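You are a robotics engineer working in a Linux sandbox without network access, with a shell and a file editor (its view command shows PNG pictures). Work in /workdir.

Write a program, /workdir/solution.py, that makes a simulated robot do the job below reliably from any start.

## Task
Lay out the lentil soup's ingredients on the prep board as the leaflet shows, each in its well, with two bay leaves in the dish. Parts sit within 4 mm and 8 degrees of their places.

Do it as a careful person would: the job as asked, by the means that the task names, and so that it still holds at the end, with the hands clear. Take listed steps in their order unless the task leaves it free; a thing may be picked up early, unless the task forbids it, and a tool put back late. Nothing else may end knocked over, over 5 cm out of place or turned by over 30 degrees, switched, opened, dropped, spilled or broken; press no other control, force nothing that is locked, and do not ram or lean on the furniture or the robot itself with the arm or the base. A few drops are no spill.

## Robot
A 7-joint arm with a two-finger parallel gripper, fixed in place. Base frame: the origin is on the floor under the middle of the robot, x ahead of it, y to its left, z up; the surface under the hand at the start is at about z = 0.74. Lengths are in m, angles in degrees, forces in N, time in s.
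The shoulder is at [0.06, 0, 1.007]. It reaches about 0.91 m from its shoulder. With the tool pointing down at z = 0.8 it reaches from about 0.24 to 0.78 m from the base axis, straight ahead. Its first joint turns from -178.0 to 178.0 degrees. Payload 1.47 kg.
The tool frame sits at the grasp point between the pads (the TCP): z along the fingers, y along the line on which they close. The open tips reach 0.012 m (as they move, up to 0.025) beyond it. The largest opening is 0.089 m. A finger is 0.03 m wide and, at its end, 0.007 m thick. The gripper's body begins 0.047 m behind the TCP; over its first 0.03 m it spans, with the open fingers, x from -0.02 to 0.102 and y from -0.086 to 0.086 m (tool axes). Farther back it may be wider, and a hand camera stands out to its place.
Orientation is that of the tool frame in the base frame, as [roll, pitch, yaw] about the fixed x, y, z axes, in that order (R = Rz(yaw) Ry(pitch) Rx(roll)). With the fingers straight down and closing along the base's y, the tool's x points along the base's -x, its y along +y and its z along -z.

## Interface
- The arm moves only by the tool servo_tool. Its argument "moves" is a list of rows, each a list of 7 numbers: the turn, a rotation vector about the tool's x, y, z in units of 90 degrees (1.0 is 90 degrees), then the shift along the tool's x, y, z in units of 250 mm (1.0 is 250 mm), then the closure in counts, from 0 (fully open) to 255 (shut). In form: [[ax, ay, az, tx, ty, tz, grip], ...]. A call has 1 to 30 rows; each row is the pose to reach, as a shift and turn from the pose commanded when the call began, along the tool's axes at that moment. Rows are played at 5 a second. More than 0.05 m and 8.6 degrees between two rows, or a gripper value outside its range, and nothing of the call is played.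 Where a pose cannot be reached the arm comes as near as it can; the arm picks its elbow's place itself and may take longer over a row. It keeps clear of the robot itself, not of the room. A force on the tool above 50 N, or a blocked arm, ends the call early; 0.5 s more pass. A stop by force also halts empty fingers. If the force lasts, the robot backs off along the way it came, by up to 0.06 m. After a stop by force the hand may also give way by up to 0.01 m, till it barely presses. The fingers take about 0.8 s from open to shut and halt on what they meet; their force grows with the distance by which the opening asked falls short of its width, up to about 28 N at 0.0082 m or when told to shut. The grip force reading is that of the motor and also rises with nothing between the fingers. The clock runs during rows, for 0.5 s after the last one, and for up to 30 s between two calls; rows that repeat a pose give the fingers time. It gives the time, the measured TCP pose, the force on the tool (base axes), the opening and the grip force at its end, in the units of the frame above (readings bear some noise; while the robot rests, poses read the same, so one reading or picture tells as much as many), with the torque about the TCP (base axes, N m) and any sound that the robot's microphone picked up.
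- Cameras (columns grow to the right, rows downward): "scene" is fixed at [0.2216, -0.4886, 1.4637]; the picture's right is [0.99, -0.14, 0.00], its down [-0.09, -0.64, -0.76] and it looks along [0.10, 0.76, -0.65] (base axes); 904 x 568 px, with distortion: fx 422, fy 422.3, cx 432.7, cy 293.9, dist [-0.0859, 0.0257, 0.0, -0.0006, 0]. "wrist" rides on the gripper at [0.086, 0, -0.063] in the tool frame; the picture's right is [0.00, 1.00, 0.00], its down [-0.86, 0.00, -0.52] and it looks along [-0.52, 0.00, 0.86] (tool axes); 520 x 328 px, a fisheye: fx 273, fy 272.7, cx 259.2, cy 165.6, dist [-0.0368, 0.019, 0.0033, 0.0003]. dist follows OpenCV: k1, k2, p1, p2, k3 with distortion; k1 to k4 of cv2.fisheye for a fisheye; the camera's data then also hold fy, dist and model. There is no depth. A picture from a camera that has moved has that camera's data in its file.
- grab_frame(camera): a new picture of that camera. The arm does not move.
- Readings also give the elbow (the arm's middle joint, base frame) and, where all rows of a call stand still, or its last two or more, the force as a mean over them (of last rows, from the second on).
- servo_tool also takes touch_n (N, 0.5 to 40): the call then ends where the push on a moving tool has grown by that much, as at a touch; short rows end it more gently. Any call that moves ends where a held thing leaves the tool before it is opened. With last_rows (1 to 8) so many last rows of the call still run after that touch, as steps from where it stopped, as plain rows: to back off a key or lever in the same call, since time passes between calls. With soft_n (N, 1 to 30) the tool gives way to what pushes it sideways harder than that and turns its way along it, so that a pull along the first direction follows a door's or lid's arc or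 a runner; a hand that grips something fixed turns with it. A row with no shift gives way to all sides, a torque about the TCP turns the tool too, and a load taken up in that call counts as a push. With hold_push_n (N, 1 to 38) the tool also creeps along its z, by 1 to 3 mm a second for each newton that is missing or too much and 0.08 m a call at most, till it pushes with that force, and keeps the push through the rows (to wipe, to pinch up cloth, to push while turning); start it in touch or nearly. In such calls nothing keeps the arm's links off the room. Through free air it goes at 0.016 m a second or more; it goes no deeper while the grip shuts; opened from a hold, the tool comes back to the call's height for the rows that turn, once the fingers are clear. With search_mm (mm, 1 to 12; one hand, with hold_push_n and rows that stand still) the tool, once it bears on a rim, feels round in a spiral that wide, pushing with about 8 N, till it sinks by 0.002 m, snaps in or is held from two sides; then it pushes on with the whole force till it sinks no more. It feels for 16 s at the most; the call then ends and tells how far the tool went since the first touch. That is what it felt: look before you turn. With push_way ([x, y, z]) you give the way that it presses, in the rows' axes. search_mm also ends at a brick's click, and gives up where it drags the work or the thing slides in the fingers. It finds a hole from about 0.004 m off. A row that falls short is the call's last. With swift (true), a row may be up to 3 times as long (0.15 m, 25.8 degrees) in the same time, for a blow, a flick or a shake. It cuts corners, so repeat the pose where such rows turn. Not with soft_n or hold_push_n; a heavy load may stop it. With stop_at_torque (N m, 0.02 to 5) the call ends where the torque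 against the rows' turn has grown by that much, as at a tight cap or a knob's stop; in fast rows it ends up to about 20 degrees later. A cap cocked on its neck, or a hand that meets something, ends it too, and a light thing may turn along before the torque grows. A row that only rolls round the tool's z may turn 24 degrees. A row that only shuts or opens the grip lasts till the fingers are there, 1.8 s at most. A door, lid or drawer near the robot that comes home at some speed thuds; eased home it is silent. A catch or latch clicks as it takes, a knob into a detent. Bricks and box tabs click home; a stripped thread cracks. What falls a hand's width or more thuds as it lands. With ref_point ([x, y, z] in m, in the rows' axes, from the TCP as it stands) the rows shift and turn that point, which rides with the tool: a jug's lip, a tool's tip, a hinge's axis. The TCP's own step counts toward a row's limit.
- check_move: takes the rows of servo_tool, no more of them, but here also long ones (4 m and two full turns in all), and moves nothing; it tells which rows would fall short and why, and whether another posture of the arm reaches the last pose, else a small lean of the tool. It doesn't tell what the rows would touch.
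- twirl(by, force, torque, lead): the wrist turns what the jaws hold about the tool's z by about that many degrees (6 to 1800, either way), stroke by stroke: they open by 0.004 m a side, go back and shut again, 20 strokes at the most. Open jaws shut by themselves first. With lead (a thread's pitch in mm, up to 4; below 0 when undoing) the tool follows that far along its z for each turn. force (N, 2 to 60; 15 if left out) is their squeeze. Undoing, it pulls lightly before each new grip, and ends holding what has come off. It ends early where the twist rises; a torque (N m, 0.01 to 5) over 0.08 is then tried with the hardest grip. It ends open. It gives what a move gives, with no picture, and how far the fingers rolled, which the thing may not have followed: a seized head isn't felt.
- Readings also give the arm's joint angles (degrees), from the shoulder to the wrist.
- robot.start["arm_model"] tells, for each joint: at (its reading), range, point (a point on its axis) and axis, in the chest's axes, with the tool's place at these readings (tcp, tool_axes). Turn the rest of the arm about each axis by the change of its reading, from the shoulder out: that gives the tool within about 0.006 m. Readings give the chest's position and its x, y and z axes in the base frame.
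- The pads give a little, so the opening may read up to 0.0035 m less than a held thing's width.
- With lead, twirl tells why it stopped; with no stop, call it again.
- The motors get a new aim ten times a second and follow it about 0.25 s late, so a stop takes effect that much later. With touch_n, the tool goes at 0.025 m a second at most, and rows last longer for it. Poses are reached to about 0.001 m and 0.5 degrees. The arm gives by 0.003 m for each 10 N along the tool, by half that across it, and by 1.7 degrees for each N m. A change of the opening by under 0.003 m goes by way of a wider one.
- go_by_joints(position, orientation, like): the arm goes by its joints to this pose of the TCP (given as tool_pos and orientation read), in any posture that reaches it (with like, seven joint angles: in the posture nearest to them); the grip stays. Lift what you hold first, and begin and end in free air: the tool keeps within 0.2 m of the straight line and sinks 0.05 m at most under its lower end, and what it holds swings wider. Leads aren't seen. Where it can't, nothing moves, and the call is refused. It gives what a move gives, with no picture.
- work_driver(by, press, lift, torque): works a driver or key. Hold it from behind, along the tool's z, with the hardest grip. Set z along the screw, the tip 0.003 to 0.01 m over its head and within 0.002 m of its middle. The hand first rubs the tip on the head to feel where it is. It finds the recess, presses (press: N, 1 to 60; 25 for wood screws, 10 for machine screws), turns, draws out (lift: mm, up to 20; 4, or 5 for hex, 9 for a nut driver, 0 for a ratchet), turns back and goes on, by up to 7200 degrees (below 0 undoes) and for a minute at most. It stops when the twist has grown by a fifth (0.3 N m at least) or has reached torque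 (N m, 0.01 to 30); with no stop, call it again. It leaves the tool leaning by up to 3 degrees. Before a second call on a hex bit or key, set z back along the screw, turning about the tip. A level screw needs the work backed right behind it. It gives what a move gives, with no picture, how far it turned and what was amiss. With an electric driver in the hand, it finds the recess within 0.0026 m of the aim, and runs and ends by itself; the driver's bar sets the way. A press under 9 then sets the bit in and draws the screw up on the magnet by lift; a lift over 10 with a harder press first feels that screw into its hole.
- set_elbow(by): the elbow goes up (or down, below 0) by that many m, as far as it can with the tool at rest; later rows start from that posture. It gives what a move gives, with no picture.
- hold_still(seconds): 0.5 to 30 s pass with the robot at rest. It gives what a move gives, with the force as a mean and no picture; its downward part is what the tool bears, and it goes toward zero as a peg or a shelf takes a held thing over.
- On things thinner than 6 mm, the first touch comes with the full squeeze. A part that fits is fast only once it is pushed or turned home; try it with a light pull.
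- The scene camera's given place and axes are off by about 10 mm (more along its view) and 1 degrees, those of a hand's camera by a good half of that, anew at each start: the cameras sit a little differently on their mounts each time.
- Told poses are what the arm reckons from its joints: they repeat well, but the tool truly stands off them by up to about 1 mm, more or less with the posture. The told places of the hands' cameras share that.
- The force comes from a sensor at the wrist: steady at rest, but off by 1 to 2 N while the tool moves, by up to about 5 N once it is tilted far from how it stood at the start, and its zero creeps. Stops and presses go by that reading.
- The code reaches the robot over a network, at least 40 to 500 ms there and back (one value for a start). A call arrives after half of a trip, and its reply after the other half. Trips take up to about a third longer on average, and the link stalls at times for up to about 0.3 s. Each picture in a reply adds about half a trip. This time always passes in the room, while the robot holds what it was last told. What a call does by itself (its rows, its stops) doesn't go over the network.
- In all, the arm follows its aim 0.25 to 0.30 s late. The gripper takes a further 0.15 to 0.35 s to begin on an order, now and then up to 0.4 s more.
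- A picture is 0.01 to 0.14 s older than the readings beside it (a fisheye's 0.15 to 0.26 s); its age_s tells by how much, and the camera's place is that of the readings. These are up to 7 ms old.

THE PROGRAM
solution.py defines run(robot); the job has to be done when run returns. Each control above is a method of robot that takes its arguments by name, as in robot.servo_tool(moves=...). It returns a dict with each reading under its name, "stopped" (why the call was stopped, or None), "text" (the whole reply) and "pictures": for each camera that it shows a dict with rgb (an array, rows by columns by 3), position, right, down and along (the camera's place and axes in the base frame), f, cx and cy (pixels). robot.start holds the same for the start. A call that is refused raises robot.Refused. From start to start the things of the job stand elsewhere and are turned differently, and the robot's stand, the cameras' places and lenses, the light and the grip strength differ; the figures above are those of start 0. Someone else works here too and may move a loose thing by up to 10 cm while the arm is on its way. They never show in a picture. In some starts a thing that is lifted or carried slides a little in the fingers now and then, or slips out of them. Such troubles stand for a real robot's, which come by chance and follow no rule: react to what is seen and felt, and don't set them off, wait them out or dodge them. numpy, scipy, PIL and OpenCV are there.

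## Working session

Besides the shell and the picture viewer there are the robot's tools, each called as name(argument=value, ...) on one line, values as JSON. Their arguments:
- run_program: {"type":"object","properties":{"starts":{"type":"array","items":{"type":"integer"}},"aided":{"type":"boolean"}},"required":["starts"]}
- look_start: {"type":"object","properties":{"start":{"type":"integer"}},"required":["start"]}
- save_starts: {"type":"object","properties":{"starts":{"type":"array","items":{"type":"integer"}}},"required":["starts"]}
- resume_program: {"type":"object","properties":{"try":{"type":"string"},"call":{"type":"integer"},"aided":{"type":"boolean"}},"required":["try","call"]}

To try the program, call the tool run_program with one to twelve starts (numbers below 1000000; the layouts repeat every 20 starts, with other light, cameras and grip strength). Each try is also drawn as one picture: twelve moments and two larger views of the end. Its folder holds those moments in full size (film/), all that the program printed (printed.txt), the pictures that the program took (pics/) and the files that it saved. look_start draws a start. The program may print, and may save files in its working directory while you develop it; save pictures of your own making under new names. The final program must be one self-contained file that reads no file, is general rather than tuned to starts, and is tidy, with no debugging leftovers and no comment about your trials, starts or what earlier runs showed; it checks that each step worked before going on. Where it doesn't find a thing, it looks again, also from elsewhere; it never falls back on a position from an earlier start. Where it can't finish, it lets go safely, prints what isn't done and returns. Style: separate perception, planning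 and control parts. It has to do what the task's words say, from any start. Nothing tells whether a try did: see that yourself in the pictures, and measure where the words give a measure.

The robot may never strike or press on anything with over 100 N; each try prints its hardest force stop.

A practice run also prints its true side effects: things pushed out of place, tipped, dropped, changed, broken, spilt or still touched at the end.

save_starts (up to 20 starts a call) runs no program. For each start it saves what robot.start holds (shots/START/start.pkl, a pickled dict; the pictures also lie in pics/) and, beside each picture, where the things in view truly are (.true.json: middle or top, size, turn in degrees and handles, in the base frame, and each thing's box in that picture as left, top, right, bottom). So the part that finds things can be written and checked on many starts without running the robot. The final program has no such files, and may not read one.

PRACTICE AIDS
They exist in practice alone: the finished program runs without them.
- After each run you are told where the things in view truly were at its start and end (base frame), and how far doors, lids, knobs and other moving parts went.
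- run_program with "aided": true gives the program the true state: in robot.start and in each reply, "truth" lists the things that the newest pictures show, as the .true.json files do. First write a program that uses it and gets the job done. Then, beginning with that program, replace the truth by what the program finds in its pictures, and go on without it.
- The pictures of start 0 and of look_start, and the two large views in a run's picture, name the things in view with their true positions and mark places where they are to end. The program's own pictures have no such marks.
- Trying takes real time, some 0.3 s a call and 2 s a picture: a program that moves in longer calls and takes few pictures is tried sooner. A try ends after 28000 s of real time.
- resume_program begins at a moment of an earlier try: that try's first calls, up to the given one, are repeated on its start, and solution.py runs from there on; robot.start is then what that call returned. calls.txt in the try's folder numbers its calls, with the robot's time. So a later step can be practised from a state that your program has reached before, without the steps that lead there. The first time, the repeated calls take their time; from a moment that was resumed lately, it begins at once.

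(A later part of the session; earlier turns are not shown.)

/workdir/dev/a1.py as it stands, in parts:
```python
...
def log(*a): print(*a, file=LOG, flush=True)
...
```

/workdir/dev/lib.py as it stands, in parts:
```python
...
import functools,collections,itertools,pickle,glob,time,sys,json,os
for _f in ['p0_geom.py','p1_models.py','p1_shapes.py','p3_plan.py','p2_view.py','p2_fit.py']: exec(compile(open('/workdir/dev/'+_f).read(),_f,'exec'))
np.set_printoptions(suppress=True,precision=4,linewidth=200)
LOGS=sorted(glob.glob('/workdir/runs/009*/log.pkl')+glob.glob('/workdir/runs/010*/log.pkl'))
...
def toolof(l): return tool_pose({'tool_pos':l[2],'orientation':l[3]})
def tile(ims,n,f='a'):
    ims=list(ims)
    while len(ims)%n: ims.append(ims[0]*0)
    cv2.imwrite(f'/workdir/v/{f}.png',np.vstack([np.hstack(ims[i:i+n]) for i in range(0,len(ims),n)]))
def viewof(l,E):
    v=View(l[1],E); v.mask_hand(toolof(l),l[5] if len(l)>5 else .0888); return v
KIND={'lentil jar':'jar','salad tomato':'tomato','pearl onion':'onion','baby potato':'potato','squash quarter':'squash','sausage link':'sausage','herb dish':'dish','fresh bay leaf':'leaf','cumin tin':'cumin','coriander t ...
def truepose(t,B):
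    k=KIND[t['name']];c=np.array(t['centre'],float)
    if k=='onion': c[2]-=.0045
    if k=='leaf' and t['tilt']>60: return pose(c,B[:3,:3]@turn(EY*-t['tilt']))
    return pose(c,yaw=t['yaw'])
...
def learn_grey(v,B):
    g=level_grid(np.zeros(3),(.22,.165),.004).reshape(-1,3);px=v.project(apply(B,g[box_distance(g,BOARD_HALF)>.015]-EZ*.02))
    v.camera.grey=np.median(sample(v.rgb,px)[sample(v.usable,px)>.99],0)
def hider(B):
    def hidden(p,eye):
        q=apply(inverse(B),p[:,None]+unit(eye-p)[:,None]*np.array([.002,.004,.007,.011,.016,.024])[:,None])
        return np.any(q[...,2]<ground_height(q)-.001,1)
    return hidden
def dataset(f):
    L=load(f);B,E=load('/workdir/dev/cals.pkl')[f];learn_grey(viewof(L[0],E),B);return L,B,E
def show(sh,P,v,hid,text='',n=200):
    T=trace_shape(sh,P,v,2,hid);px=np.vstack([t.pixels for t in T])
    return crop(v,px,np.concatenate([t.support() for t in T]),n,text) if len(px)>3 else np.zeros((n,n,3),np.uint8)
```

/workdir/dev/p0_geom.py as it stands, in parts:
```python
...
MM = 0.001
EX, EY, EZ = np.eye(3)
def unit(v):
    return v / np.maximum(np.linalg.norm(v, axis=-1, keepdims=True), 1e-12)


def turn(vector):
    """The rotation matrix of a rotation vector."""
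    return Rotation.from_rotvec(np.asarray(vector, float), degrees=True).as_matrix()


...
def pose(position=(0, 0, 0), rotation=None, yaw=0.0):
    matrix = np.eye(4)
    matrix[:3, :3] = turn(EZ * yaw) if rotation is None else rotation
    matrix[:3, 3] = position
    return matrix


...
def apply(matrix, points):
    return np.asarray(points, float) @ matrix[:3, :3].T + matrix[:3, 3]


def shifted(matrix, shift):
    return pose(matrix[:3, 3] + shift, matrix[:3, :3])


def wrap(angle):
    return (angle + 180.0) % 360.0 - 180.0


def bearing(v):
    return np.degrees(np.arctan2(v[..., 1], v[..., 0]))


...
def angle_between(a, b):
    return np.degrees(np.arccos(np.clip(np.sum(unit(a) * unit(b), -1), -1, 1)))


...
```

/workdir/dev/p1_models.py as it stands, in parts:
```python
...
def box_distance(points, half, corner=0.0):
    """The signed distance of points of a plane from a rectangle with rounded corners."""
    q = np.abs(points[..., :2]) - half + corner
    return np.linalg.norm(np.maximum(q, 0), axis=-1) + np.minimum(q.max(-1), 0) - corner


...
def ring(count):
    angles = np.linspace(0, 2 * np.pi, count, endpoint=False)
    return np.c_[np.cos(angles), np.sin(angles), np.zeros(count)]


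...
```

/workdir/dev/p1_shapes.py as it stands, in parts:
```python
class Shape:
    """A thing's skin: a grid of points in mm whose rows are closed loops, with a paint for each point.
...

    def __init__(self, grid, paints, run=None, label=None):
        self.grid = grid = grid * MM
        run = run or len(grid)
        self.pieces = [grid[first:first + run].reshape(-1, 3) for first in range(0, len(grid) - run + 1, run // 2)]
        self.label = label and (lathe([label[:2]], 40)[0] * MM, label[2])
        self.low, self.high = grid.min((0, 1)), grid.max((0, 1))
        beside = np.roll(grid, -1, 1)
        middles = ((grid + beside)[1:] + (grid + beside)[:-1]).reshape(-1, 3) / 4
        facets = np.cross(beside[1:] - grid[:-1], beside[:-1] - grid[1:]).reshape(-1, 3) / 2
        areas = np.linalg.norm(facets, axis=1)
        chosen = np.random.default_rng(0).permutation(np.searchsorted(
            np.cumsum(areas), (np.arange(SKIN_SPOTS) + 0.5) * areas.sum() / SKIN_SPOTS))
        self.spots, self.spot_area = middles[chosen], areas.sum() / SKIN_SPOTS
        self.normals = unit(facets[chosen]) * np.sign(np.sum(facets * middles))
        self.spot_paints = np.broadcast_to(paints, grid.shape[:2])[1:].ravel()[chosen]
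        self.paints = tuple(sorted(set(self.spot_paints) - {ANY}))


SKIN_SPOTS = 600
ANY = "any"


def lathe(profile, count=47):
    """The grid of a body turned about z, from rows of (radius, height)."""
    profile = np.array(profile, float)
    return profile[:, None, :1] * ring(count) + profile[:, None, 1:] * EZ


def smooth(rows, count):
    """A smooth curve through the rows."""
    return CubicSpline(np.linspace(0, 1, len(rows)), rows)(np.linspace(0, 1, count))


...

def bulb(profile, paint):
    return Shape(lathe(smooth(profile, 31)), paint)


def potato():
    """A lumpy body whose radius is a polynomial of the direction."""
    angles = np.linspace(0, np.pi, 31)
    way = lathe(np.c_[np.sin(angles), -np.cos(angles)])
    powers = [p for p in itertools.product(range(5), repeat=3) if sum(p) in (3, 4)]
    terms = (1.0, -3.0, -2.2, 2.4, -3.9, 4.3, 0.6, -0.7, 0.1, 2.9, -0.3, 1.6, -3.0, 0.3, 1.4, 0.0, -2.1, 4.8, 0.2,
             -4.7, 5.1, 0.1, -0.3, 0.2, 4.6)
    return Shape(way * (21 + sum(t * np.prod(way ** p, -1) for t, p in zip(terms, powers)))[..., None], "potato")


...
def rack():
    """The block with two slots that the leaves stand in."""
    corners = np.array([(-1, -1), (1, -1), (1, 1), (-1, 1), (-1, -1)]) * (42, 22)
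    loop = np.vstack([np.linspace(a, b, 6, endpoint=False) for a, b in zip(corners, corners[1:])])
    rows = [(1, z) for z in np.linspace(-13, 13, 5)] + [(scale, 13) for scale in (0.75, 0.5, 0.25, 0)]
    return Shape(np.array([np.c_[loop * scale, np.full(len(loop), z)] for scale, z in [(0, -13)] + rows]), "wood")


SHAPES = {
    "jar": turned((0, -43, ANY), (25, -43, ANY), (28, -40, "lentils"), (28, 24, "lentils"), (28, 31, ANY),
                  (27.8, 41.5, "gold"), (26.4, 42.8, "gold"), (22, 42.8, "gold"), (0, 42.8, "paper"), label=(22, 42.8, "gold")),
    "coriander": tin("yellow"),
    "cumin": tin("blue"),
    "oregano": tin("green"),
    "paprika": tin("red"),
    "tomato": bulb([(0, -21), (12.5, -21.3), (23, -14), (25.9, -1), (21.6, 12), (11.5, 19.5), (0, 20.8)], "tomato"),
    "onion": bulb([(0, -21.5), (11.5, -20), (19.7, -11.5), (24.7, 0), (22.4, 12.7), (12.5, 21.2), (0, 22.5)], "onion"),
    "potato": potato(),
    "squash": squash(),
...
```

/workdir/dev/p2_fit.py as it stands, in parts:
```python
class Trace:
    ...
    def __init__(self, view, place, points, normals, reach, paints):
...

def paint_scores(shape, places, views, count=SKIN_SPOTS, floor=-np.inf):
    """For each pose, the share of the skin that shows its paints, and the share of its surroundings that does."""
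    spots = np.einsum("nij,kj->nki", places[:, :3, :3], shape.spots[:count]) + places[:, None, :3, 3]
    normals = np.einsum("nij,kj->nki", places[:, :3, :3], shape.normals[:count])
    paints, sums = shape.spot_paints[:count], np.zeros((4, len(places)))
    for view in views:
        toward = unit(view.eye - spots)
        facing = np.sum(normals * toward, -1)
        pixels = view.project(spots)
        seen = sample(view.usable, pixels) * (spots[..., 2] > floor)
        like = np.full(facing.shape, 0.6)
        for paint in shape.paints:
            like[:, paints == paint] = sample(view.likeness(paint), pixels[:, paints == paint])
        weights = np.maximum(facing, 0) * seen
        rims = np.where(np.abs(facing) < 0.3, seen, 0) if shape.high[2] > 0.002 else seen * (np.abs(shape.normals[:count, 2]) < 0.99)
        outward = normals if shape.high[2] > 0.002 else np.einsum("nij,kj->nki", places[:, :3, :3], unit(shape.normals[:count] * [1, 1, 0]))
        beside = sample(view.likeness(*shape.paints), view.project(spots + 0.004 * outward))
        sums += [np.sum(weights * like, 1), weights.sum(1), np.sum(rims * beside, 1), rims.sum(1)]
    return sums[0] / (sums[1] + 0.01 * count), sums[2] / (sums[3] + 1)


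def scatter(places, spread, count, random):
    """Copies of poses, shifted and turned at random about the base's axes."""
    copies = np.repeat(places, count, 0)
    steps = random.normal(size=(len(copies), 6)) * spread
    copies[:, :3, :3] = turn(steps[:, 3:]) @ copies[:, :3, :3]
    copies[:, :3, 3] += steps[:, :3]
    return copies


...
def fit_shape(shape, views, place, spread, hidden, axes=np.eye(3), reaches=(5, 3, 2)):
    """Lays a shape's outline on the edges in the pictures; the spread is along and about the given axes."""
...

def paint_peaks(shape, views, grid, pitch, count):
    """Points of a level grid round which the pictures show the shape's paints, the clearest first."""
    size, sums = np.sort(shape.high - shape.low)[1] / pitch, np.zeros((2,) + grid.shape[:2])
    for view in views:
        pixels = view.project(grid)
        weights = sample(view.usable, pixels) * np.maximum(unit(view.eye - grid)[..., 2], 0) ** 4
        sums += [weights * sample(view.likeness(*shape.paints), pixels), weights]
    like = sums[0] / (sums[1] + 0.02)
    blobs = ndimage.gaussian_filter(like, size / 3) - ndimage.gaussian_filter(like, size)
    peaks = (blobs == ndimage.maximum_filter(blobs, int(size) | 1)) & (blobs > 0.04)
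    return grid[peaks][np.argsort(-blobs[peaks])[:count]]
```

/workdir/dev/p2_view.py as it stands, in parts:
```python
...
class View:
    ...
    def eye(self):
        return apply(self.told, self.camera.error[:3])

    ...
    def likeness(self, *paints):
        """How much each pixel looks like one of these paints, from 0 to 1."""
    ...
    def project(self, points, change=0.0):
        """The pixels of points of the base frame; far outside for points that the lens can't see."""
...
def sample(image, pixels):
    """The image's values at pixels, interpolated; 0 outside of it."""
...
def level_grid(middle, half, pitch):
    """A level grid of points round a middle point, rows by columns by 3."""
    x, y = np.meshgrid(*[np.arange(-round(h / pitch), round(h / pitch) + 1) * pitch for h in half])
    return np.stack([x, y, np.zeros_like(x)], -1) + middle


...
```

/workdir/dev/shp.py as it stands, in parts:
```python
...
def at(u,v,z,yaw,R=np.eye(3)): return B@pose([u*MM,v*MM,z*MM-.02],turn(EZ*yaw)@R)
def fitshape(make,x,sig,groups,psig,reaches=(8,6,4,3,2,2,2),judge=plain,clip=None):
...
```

View /workdir/v/a.png

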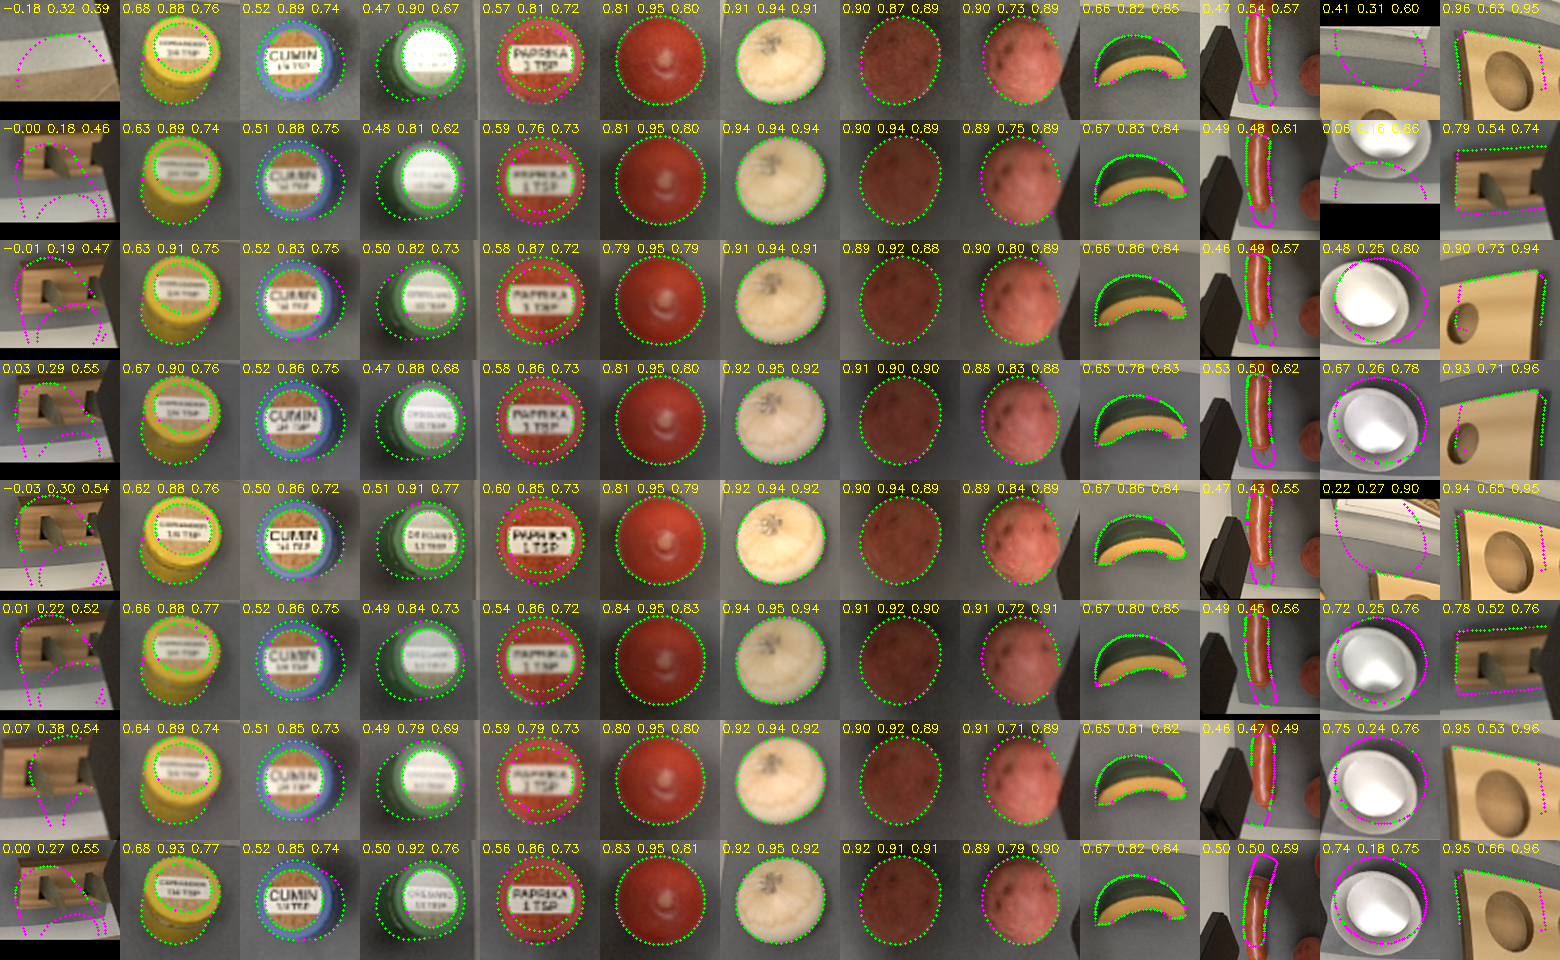

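```bash
cd /workdir/dev; python - <<'E'
s=open('p2_fit.py').read()
s=s[:s.index('def paint_peaks')]+'''def rough_poses(shape, views, cells, postures, count):
    """Poses on these ground points, in one of the postures, at which the shape's paints show best."""
    lifts = -np.min(postures[:, 2] @ shape.spots.T, axis=1)
    shown = 0
    for view in views:
        like = cv2.GaussianBlur(view.likeness(*shape.paints) * view.usable, (0, 0), 4)
        shown = np.maximum(shown, sample(like, view.project(cells + EZ * np.median(lifts))))
    cell, posture = np.nonzero(np.tile(shown > 0.25, (len(postures), 1)).T)
    chosen = np.random.default_rng(0).permutation(len(cell))[:15000]
    places = np.tile(np.eye(4), (len(chosen), 1, 1))
    places[:, :3, :3] = postures[posture[chosen]]
    places[:, :3, 3] = cells[cell[chosen]] + np.outer(lifts[posture[chosen]], EZ)
    own, beside = paint_scores(shape, places, views, 100)
    places, groups = places[np.argsort(beside - own)], []
    while len(places) and len(groups) < count:
        near = np.linalg.norm(places[:, :3, 3] - places[0, :3, 3], axis=1) < 0.03
        groups.append(places[near][:150])
        places = places[~near]
    return groups
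'''
open('p2_fit.py','w').write(s)
s=open('t4.py').read()
a=s.index('        g=apply');b=s.index('            P,sc=')
s=s[:a]+'''        g=level_grid(-EZ*.02,(.43,.16),.006).reshape(-1,3);g=apply(B,g[box_distance(g,BOARD_HALF)>.015]);res=[]
        for vs,seeds in [([v],sd) for v in V[1:] for sd in rough_poses(sh,[v],g[np.linalg.norm(g[:,:2]-v.eye[:2],axis=1)<.2],turn(np.outer(range(0,360,15) if k in('potato','squash','sausage','rack') else [0],EZ)),3)]:
'''+s[b:]
open('t4.py','w').write(s)
E
python t4.py 8 14
```

```text
6 jar 0.74/0.20 1.6|cor 0.69/0.11 1.3|cum 0.68/0.05 1.2|ore 0.64/0.06 1.4|pap 0.09/0.06 570.6|tom 0.77/0.15 1.0|oni 0.84/0.30 1.2|pot 0.82/0.07 0.1 y1|pot 0.70/0.07 1.1 y-175|squ 0.68/0.26 1.0 y0|sau 0.60/0.19 0.5 y0|dis 0.19/0.12 254.4|rac 0.35/0.29 3.7 y178
6 jar 0.69/0.21 0.7|cor 0.69/0.05 0.8|cum 0.66/0.05 0.7|ore 0.53/0.07 1.4|pap 0.12/0.05 571.6|tom 0.77/0.07 0.4|oni 0.88/0.30 0.6|pot 0.85/0.06 0.6 y1|pot 0.67/0.06 0.7 y5|squ 0.70/0.26 0.6 y0|sau 0.56/0.33 0.6 y0|dis 0.16/0.15 252.4|rac 0.38/0.26 1.7 y176
6 jar 0.76/0.21 0.6|cor 0.67/0.10 0.6|cum 0.62/0.06 0.4|ore 0.65/0.07 0.8|pap 0.08/0.05 564.2|tom 0.77/0.19 0.8|oni 0.88/0.33 1.2|pot 0.83/0.06 1.0 y0|pot 0.61/0.06 0.4 y7|squ 0.70/0.04 0.9 y-0|sau 0.58/0.18 1.2 y0|dis 0.29/0.15 16.8|rac 0.44/0.23 2.1 y179
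6 jar 0.73/0.17 4.2|cor 0.69/0.13 3.9|cum 0.63/0.06 3.2|ore 0.66/0.07 3.9|pap 0.09/0.09 620.0|tom 0.76/0.06 1.0|oni 0.86/0.31 1.0|pot 0.81/0.11 1.0 y0|pot 0.68/0.11 0.5 y-168|squ 0.74/0.06 0.6 y0|sau 0.55/0.24 0.9 y0|dis 0.21/0.14 250.9|rac 0.38/0.23 2.6 y0
6 jar 0.73/0.20 0.3|cor 0.68/0.10 0.0|cum 0.64/0.07 0.2|ore 0.57/0.07 0.7|pap 0.08/0.04 566.8|tom 0.76/0.10 0.4|oni 0.87/0.29 1.1|pot 0.80/0.09 1.4 y2|pot 0.69/0.09 1.2 y8|squ 0.62/0.40 1.4 y0|sau 0.65/0.37 1.3 y0|dis 0.15/0.14 17.4|rac 0.40/0.39 2.9 y-179
6 jar 0.70/0.24 0.9|cor 0.67/0.04 0.4|cum 0.61/0.07 0.7|ore 0.65/0.07 1.2|pap 0.12/0.09 627.6|tom 0.75/0.06 0.9|oni 0.87/0.31 1.2|pot 0.83/0.14 1.3 y-1|pot 0.56/0.14 1.7 y-167|squ 0.65/0.07 1.2 y-0|sau 0.54/0.21 1.3 y0|dis 0.27/0.16 9.4|rac 0.37/0.16 2.2 y-179
```

View /workdir/v/a.png

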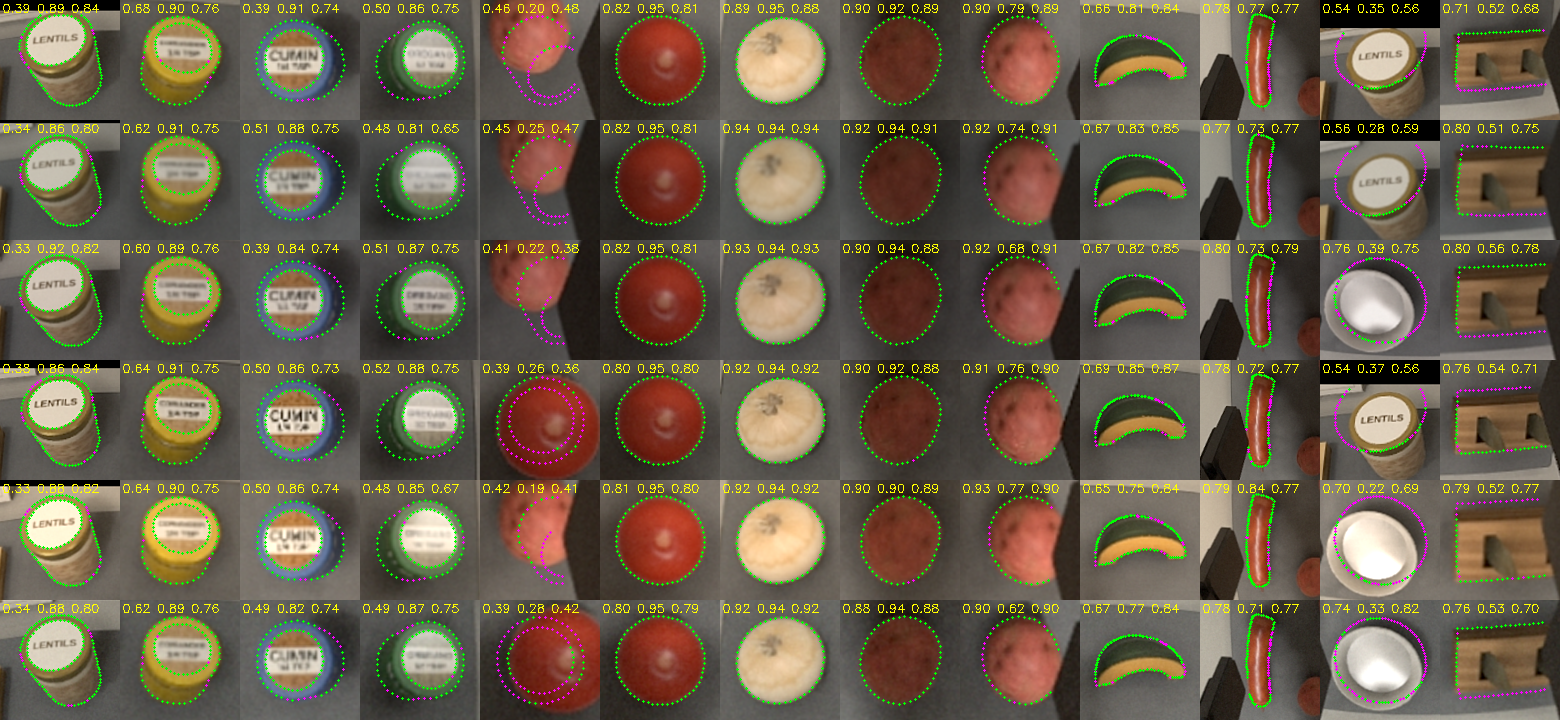

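```bash
cd /workdir/dev; python - <<'E'
s=open('p2_fit.py').read()
a=s.index('def paint_scores');b=s.index('def scatter')
s=s[:a]+'''def paint_scores(shape, places, views, count=SKIN_SPOTS, floor=-np.inf):
    """For each pose, the share of the skin that shows its paints, and the share of its surroundings that does."""
    spots, corners = (points @ places[:, :3, :3].transpose(0, 2, 1) + places[:, None, :3, 3]
                      for points in (shape.spots[:count], shape.corners))
    normals = shape.normals[:count] @ places[:, :3, :3].transpose(0, 2, 1)
    paints, ways, sums = shape.spot_paints[:count], ring(12)[:, :2], np.zeros((4, len(places)))
    for view in views:
        pixels = view.project(spots)
        like = np.full(pixels.shape[:2], 0.6)
        for paint in shape.paints:
            like[:, paints == paint] = sample(view.likeness(paint), pixels[:, paints == paint])
        weights = np.maximum(np.sum(normals * unit(view.eye - spots), -1), 0)
        weights *= sample(view.usable, pixels) * (spots[..., 2] > floor)
        pixels = view.project(corners)
        rim = np.take_along_axis(pixels, (pixels @ ways.T).argmax(1)[..., None], 1) + 4.5 * ways
        rim = np.hstack([rim, (rim + np.roll(rim, 1, 1)) / 2])
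        seen = sample(view.usable, rim)
        beside = seen * sample(view.likeness(*shape.paints), rim)
        sums += [np.sum(weights * like, 1), weights.sum(1), beside.sum(1), seen.sum(1)]
    return sums[0] / (sums[1] + 0.01 * count), sums[2] / (sums[3] + 1)


'''+s[b:]
s=s.replace('like = cv2.GaussianBlur(view.likeness(*shape.paints) * view.usable, (0, 0), 4)','like = ndimage.maximum_filter(cv2.blur(view.likeness(*shape.paints) * view.usable, (5, 5)), 21)').replace('shown > 0.25','shown > 0.5')
open('p2_fit.py','w').write(s)
s=open('p1_shapes.py').read()
s=s.replace('''        beside = np.roll''','''        self.corners = grid.reshape(-1, 3)[np.unique(np.argmax(grid.reshape(-1, 3) @ directions(120).T, axis=0))]
        beside = np.roll''').replace('self.spots, self.spot_area = middles[chosen], areas.sum() / SKIN_SPOTS','self.spots = middles[chosen]')
s=s.replace('''def lathe(''','''def directions(count):
    """Directions spread evenly over the sphere."""
    height, angle = np.linspace(-1, 1, count), np.arange(count) * np.pi * (3 - np.sqrt(5))
    return np.c_[np.sqrt(1 - height ** 2)[:, None] * np.c_[np.cos(angle), np.sin(angle)], height]


def lathe(''',1)
open('p1_shapes.py','w').write(s)
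E
cat > shp3.py <<'E'
import shp
from shp import *
learn_grey(V[0],B)
def box(x):
    c=np.array([(-1,-1),(1,-1),(1,1),(-1,1),(-1,-1)])*x[:2];loop=np.vstack([np.linspace(a,b,12,endpoint=False) for a,b in zip(c,c[1:])])
    return Shape(np.array([np.c_[loop,np.full(len(loop),z)] for z in np.linspace(-13,x[2],5)]),'wood')
x,P,im=fitshape(box,[40,20,13],3,[(at(390,-115,13,0),range(44,48))],[.003,.003,1e-5,.01,.01,1],(8,6,4,3,2),judge=('wood',))
tile(im,4,'b')
E
python shp3.py; python t4.py 14 18
```

```text
x [39.74, 19.66, 12.52] 
 box [-39.7 -19.7 -13. ] [39.7 19.7 12.5] support [0.97 0.95 0.88 0.8 ] res 0.25
 pose [ 384.8 -115.7   13. ] 0.1 tilt 0.0 low 0.0
4 jar 0.74/0.15 0.9|cor 0.69/0.10 0.4|cum 0.64/0.06 0.8|ore 0.60/0.10 0.5|pap 0.65/0.10 0.4|tom 0.77/0.13 1.2|oni 0.87/0.34 1.6|pot 0.81/0.07 1.9 y-171|pot 0.68/0.07 1.4 y2|squ 0.68/0.45 1.1 y0|sau 0.61/0.24 0.4 y0|dis 0.91/0.12 0.8|rac 0.41/0.21 2.7 y179
4 jar 0.75/0.12 1.9|cor 0.69/0.12 2.2|cum 0.66/0.06 1.7|ore 0.66/0.09 2.0|pap 0.62/0.22 1.7|tom 0.76/0.13 0.9|oni 0.86/0.46 1.8|pot 0.84/0.06 0.2 y-170|pot 0.65/0.06 0.6 y-163|squ 0.71/0.37 1.5 y0|sau 0.63/0.20 2.1 y0|dis 0.93/0.23 1.5|rac 0.41/0.23 2.4 y-179
4 jar 0.71/0.17 1.6|cor 0.67/0.11 1.4|cum 0.61/0.05 0.9|ore 0.64/0.08 1.6|pap 0.52/0.09 0.9|tom 0.78/0.10 0.7|oni 0.88/0.33 1.0|pot 0.76/0.07 0.2 y1|pot 0.65/0.07 1.2 y-171|squ 0.73/0.33 0.6 y0|sau 0.52/0.19 0.5 y-0|dis 0.90/0.18 1.0|rac 0.30/0.23 2.3 y-5
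4 jar 0.76/0.18 0.9|cor 0.68/0.11 1.0|cum 0.66/0.05 1.0|ore 0.61/0.08 1.5|pap 0.56/0.09 1.3|tom 0.78/0.08 0.8|oni 0.88/0.33 1.6|pot 0.79/0.08 0.6 y-173|pot 0.64/0.08 0.3 y3|squ 0.68/0.21 1.7 y0|sau 0.64/0.22 1.1 y1|dis 0.93/0.20 1.4|rac 0.26/0.25 27.8 y-170
```

```bash
cd /workdir/dev; sed -i 's/(42, 22)/(39.8, 19.8)/' p1_shapes.py; cat > dots.py <<'E'
from shp import *
learn_grey(V[0],B);ims=[]
for k,groups in (('potato',[(at(-326.3,-110.9,19.7,70),range(15,20)),(at(-245,-86.3,19.7,105),range(20,25))]),('tomato',[(at(-295,5.4,21.3,0),range(25,30))]),('onion',[(at(-390,100.4,21.3,0),range(30,35))])):
    sh=SHAPES[k];G=cv2.resize(np.concatenate([sh.grid,sh.grid[:,:1]],1).astype(np.float32),(480,240));N=unit(G)
    for ch in (0,):
      acc=np.zeros((240,480,3));w=np.zeros((240,480,1))
      for P,idx in groups:
        for i in idx:
            v=V[i];p=apply(P,G);s=273*.001/np.linalg.norm(v.eye-P[:3,3]);lg=np.log(v.rgb+8);m=v.likeness(k)[...,None]+.05
            d=cv2.GaussianBlur(lg,(0,0),s*1.)-cv2.GaussianBlur(lg*m,(0,0),s*4)/cv2.GaussianBlur(m,(0,0),s*4)[...,None]
            ww=np.maximum(np.sum(N@P[:3,:3].T*unit(v.eye-p),-1)-.3,0)[...,None];acc+=ww*sample(d.astype(np.float32),v.project(p));w+=ww
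      A=acc/(w+.02);ims.append(np.clip(128+A[::-1,:,::-1]*600,0,255).astype(np.uint8))
      if k=='potato':
        D=ndimage.gaussian_filter(A[...,0],3,mode='wrap');pk=(D==ndimage.minimum_filter(D,21))&(D<-.03)
        for r,c in zip(*np.nonzero(pk)): print(np.round(G[r,c]*1000,1),D[r,c].round(3),w[r,c].round(1))
tile(ims,3)
E
python dots.py
```

```text
[ 2.4 22.  -3.8] -0.047 [0.1]
[19.1 15.3 -3.8] -0.045 [0.]
[ -7.5 -19.9  -3.3] -0.089 [0.2]
[11.5 20.  -3.3] -0.08 [0.1]
[25.1  5.3 -3.3] -0.071 [0.1]
[-23.4  -7.9  -3.2] -0.14 [0.1]
[ 22.3 -10.7  -2.9] -0.061 [0.1]
[25.  -4.9 -1.6] -0.042 [0.2]
[-16.4 -16.2   0.2] -0.16 [0.6]
[ 14.2 -17.4   2.3] -0.041 [0.5]
[  2.2 -20.    2.6] -0.234 [0.9]
[-4.7 20.3  3. ] -0.144 [0.6]
[-14.4  14.6   6.8] -0.185 [0.6]
[-15.8 -12.   10.7] -0.158 [1.8]
[ 6.9 17.  10.2] -0.15 [1.6]
[16.3  9.5 12.6] -0.14 [1.9]
[ 10.3 -11.6  16.1] -0.126 [3.2]
```

View /workdir/v/a.png

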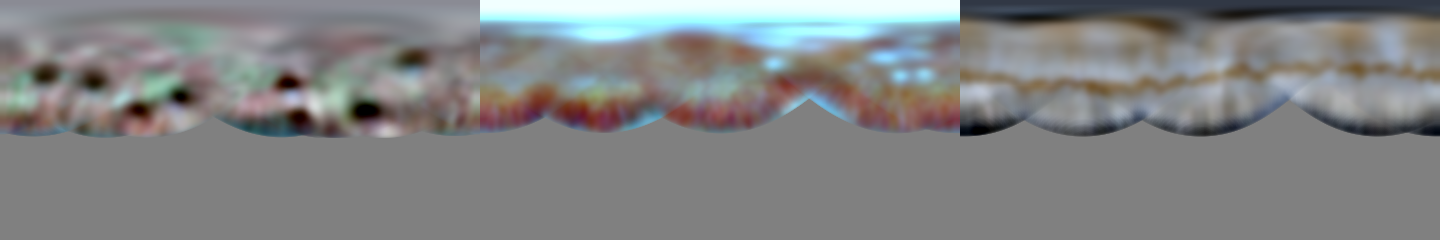

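```bash
cd /workdir/dev; python - <<'E'
s=open('p1_shapes.py').read()
s=s.replace('def __init__(self, grid, paints, run=None, label=None):','def __init__(self, grid, paints, run=None, label=None, dots=None):')
s=s.replace('''        self.low, self.high''','''        self.dots = dots
        self.low, self.high''')
s=s.replace('''SKIN_SPOTS = 600
''','''# Small marks on a skin: their places and size, and the mix of red, green and blue in which they stand out.
Dots = collections.namedtuple("Dots", "points size mix")
SKIN_SPOTS = 600
''')
s=s.replace('''def bulb(profile, paint):
    return Shape(lathe(smooth(profile, 31)), paint)''','''def bulb(profile, paint, crown):
    return Shape(lathe(smooth(profile, 31)), paint, dots=crown)''')
s=s.replace('''    return Shape(way * (21 + sum(t * np.prod(way ** p, -1) for t, p in zip(terms, powers)))[..., None], "potato")''','''    eyes = [(-16.4, -16.2, 0.2), (2.2, -20.0, 2.6), (-4.7, 20.3, 3.0), (-14.4, 14.6, 6.8), (-15.8, -12.0, 10.7),
            (6.9, 17.0, 10.2), (16.3, 9.5, 12.6), (10.3, -11.6, 16.1)]
    radius = 21 + sum(term * np.prod(way ** power, -1) for term, power in zip(terms, powers))
    return Shape(way * radius[..., None], "potato", dots=Dots(np.array(eyes) * MM, 1.3 * MM, (-1, 0, 0)))''')
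s=s.replace('''(0, 20.8)], "tomato"),''','''(0, 20.8)],
                   "tomato", Dots(EZ[None] * 20.3 * MM, 2 * MM, (0, 1, -0.6))),''').replace('''(0, 22.5)], "onion"),''','''(0, 22.5)],
                  "onion", Dots(EZ[None] * 24 * MM, 2.5 * MM, (-1, 0, 0))),''')
open('p1_shapes.py','w').write(s)
E
cat > p2_marks.py <<'E'


def dot_map(shape, place, view):
    """How much each pixel inside a shape's outline looks like one of its dots."""
    inside = np.zeros_like(view.usable)
    cv2.fillConvexPoly(inside, cv2.convexHull(view.project(apply(place, 0.93 * shape.corners)).astype(np.int32)), 1)
    inside *= view.usable
    size = shape.dots.size * view.focal[0] / np.linalg.norm(view.eye - place[:3, 3])
    shade = np.log(view.rgb + 8) @ np.float32(shape.dots.mix) * inside
    fine, coarse = (cv2.GaussianBlur(shade, (0, 0), s) / (cv2.GaussianBlur(inside, (0, 0), s) + 1e-3)
                    for s in (0.8 * size, 3 * size))
    return (fine - coarse) * inside


def turn_to_dots(shape, place, views, spread, seeds=None):
    """The pose turned so that the shape's dots lie on those in the pictures, and how clear they are."""
    maps, random = [dot_map(shape, place, view) for view in views], np.random.default_rng(0)
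    spread = np.r_[0, 0, 0, spread]
    places = scatter(place[None], spread, 800, random) if seeds is None else seeds
    for scale, keep in ((0.4, 10), (0.15, 4), (0.05, 1), (0, 1)):
        dots = shape.dots.points @ places[:, :3, :3].transpose(0, 2, 1) + place[:3, 3]
        sums = 0
        for view, shown in zip(views, maps):
            pixels = view.project(dots)
            facing = np.sum(unit(dots - place[:3, 3]) * unit(view.eye - dots), -1)
            weights = np.clip((facing - 0.25) / 0.3, 0, 1) * sample(view.usable, pixels)
            sums = sums + np.array([np.sum(weights * sample(shown, pixels), 1), weights.sum(1)])
        scores = sums[0] / (sums[1] + 0.25 * len(views) * np.sqrt(len(shape.dots.points)))
        order = np.argsort(-scores)[:keep]
        places = np.vstack([places[order], scatter(places[order], np.minimum(spread, 20) * scale, 40, random)])
    return places[0], scores[order[0]]


def turn_to_label(shape, place, views):
    """The pose turned about its axis, by a right angle at most, so that x runs along the label's lines."""
    radius, _, height = shape.label[0][0]
    disc = level_grid(EZ * height, (radius, radius), 0.7 * MM).reshape(-1, 3)
    disc = disc[np.hypot(disc[:, 0], disc[:, 1]) < radius - 2 * MM]
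    shade = np.zeros(len(disc))
    for view in views:
        pixels = view.project(apply(place, disc))
        if angle_between(place[:3, 2], view.eye - place[:3, 3]) < 55 and sample(view.usable, pixels).min() > 0.99:
            shade += np.log(sample(view.rgb, pixels)[:, 2] + 8)
    shade -= np.c_[disc[:, :2], np.ones(len(disc))] @ np.linalg.lstsq(np.c_[disc[:, :2], np.ones(len(disc))], shade, rcond=None)[0]
    angles, lines = np.arange(-90, 90), np.arange(-radius, radius, 0.7 * MM)
    near = np.exp(-(((disc @ turn(np.outer(angles, EZ))[:, :, 1].T)[..., None] - lines) / (0.8 * MM)) ** 2)
    scores = np.sum(np.einsum("k,kal->al", shade, near) ** 2 / (near.sum(0) + 1), axis=1)
    clear = scores.max() > 2 * np.median(scores) and shade.std() > 0.04
    return place @ pose(yaw=angles[scores.argmax()]) if clear else place
E
sed -i "s/'p2_fit.py'\]/'p2_fit.py','p2_marks.py']/" lib.py
cat > t5.py <<'E'
from lib import *
R=collections.defaultdict(list);ims=collections.defaultdict(list);rng=np.random.default_rng(0)
for f in LOGS[::2]:
    L,B,E=dataset(f);hid=hider(B)
    for l in L:
        if l[0] not in('hover','over','left'): continue
        name=l[6][:-1];k=KIND[name];T=toolof(l);tr=[t for t in l[4] if t['name']==name]
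        if not tr or (k=='leaf' and l[0]=='over'): continue
        t=min(tr,key=lambda t:np.linalg.norm(T[:3,3]-t['centre']))
        if t['tilt']>15 and k!='leaf': continue
        sh=SHAPES[k];v=viewof(l,E);P=truepose(t,B);h=hid if k!='leaf' else (lambda p,e:(p[:,2]<.78)&(t['tilt']>60))
        if l[0]=='over':
            sp=[.003,.0007,.005,1.5,4 if not sh.dots else .1,1.5];G=shifted(P,-T[:3,2]*rng.uniform(0,.007))
            F=max([fit_shape(sh,[v],shifted(G,T[:3,2]*d),sp,h,T[:3,:3],(7,4,2)) for d in (0,.005)],key=lambda F:F.support)
        else:
            G=P@pose([*rng.normal(size=2)*.001,0],yaw=rng.normal()*4*(k!='leaf'));F=fit_shape(sh,[v],G,[.004,.004,.0005,.5,.5,10],h)
        Q=F.place;sc=0
        if sh.label and l[0]!='over': Q=turn_to_label(sh,Q@pose(yaw=30),[v])
        if sh.dots and l[0]!='over':
            if k=='potato': Q,sc=turn_to_dots(sh,Q,[v],[.1,.1,20],np.array([Q@pose(yaw=a) for a in range(0,360,3)]))
            else: Q,sc=turn_to_dots(sh,Q,[v],[25,25,0])
        e=(Q[:3,3]-P[:3,3])@(T[:3,:3] if l[0]=='over' else np.eye(3))*1000
        R[k,l[0]].append([*e,wrap(bearing(Q[:3,0])-bearing(P[:3,0])) if k not in('tomato','onion','dish') else 0,angle_between(Q[:3,2],P[:3,2]),F.support,F.paint,sc,F.points])
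        ims[k,l[0]].append((F.support,show(sh,F.place,v,h,f'{k} {l[0]} {F.support:.2f}',170)))
for key,x in R.items():
    x=np.array(x);print(' '.join(key).ljust(16),'mean',x[:,:4].mean(0).round(1),'sd',x[:,:4].std(0).round(1),'tiltmax',x[:,4].max().round(1),'sup',x[:,5].min().round(2),np.median(x[:,5]).round(2),'paint',x[:,6].min().round(2),'dots',x[:,7].min().round(2),np.median(x[:,7]).round(2),int(x[:,8].min()))
tile([min(x,key=lambda a:a[0])[1] for x in ims.values()],9)
E
python t5.py
```

```text
jar hover        mean [ 0.2  0.1 -1.1 26.3] sd [ 0.5  0.7  0.3 34.8] tiltmax 0.4 sup 0.76 0.82 paint 0.74 dots 0.0 0.0 147
jar over         mean [0.1 0.3 0.2 0.1] sd [0.5 0.3 0.5 0.3] tiltmax 4.1 sup 0.86 0.9 paint 0.81 dots 0.0 0.0 60
jar left         mean [ 0.4 -0.2 -0.9 -1.7] sd [0.5 0.9 0.3 3.3] tiltmax 0.7 sup 0.71 0.81 paint 0.78 dots 0.0 0.0 122
coriander hover  mean [ 0.3 -0.1  0.1 -0.2] sd [0.6 0.9 0.3 0.7] tiltmax 0.3 sup 0.71 0.94 paint 0.56 dots 0.0 0.0 96
coriander over   mean [ 0.4  0.3 -0.1  0. ] sd [0.8 0.6 0.4 0.1] tiltmax 0.9 sup 0.85 0.9 paint 0.7 dots 0.0 0.0 100
coriander left   mean [-0.  -0.1  0.1  0.3] sd [0.8 0.6 0.3 0.8] tiltmax 1.1 sup 0.79 0.91 paint 0.66 dots 0.0 0.0 96
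cumin hover      mean [ 0.  -0.1  0.2 -0.6] sd [0.4 0.8 0.3 0.5] tiltmax 0.4 sup 0.89 0.94 paint 0.77 dots 0.0 0.0 124
cumin over       mean [-0.1  0.3 -0.4 -0. ] sd [0.7 0.4 0.3 0.1] tiltmax 0.7 sup 0.86 0.89 paint 0.58 dots 0.0 0.0 105
cumin left       mean [-0.  -0.3 -0.1 -0.4] sd [0.4 0.8 0.2 0.8] tiltmax 0.3 sup 0.86 0.89 paint 0.49 dots 0.0 0.0 91
oregano hover    mean [-0.  -0.4  0.3 -0.3] sd [0.7 0.8 0.2 0.4] tiltmax 0.4 sup 0.86 0.9 paint 0.74 dots 0.0 0.0 112
oregano over     mean [0.2 0.5 0.  0. ] sd [0.5 0.4 0.5 0.1] tiltmax 0.8 sup 0.86 0.91 paint 0.48 dots 0.0 0.0 105
oregano left     mean [-0.  -0.1  0.  -0.2] sd [0.6 0.8 0.2 0.5] tiltmax 0.8 sup 0.86 0.9 paint 0.54 dots 0.0 0.0 96
tomato hover     mean [ 0.3  0.1 -0.3  0. ] sd [0.7 0.7 0.4 0. ] tiltmax 5.5 sup 0.88 0.94 paint 0.79 dots 0.13 0.15 89
tomato over      mean [0.1 0.5 0.3 0. ] sd [0.9 0.6 0.7 0. ] tiltmax 0.9 sup 0.6 0.72 paint 0.57 dots 0.0 0.0 78
onion hover      mean [ 0.5 -0.  -0.2  0. ] sd [0.7 0.6 0.3 0. ] tiltmax 11.9 sup 0.94 0.97 paint 0.94 dots 0.27 0.32 83
onion over       mean [-0.6  0.2  1.4  0. ] sd [0.5 0.4 0.4 0. ] tiltmax 1.3 sup 0.75 0.81 paint 0.79 dots 0.0 0.0 78
onion left       mean [ 0.3 -0.1 -0.1  0. ] sd [0.5 0.6 0.2 0. ] tiltmax 10.4 sup 0.81 0.96 paint 0.93 dots 0.2 0.29 77
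potato hover     mean [ 0.6 -0.3 -0.3 -0.4] sd [0.8 0.6 0.2 0.5] tiltmax 0.1 sup 0.84 0.9 paint 0.83 dots 0.1 0.11 79
potato over      mean [ 0.2  0.6  0.1 -0.5] sd [0.6 0.6 0.4 0.6] tiltmax 1.8 sup 0.76 0.84 paint 0.73 dots 0.0 0.0 68
potato left      mean [-0.4 -0.6 -0.5 -1.4] sd [0.6 0.7 0.2 0.9] tiltmax 0.3 sup 0.76 0.84 paint 0.86 dots 0.11 0.13 73
squash hover     mean [ 1.   0.3 -0.8 -0.3] sd [0.7 0.8 0.3 1. ] tiltmax 1.1 sup 0.64 0.66 paint 0.71 dots 0.0 0.0 218
squash over      mean [ 1.3 -0.1 -0.1  1.8] sd [1.2 0.6 1.5 1.3] tiltmax 10.6 sup 0.64 0.74 paint 0.62 dots 0.0 0.0 191
squash left      mean [-0.3 -0.5 -0.6 -0.3] sd [1.1 1.2 0.5 0.6] tiltmax 0.4 sup 0.64 0.75 paint 0.55 dots 0.0 0.0 194
sausage hover    mean [ 0.1 -0.3 -0.1  0.2] sd [0.6 0.5 0.3 1.3] tiltmax 1.1 sup 0.44 0.78 paint 0.76 dots 0.0 0.0 204
sausage over     mean [-1.8  0.1  2.6  0.2] sd [0.9 0.6 1.7 0.2] tiltmax 4.7 sup 0.8 0.91 paint 0.73 dots 0.0 0.0 164
sausage left     mean [-0.3  0.5  0.2  1.7] sd [0.6 0.5 0.2 2.6] tiltmax 0.5 sup 0.51 0.93 paint 0.82 dots 0.0 0.0 188
dish hover       mean [-0.4 -0.2  0.5  0. ] sd [0.3 0.6 0.2 0. ] tiltmax 0.5 sup 0.87 0.97 paint 0.83 dots 0.0 0.0 107
dish over        mean [ 0.5  0.5 -0.   0. ] sd [0.7 1.  0.6 0. ] tiltmax 4.4 sup 0.54 0.59 paint 0.72 dots 0.0 0.0 84
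dish left        mean [ 0.2 -0.4  0.1  0. ] sd [0.2 0.6 0.2 0. ] tiltmax 0.9 sup 0.89 0.94 paint 0.79 dots 0.0 0.0 110
leaf hover       mean [ 0.8  2.1  0.1 -3.4] sd [0.6 1.4 0.8 0.6] tiltmax 4.2 sup 0.55 0.69 paint 0.64 dots 0.0 0.0 21
leaf left        mean [ 0.1  0.6 -0.1 -0.4] sd [0.6 0.5 0.1 0.9] tiltmax 0.3 sup 0.8 0.86 paint 0.81 dots 0.0 0.0 47
tomato left      mean [ 0.2  0.1 -0.4  0. ] sd [0.9 1.1 0.2 0. ] tiltmax 4.4 sup 0.77 0.91 paint 0.6 dots 0.14 0.15 83
```

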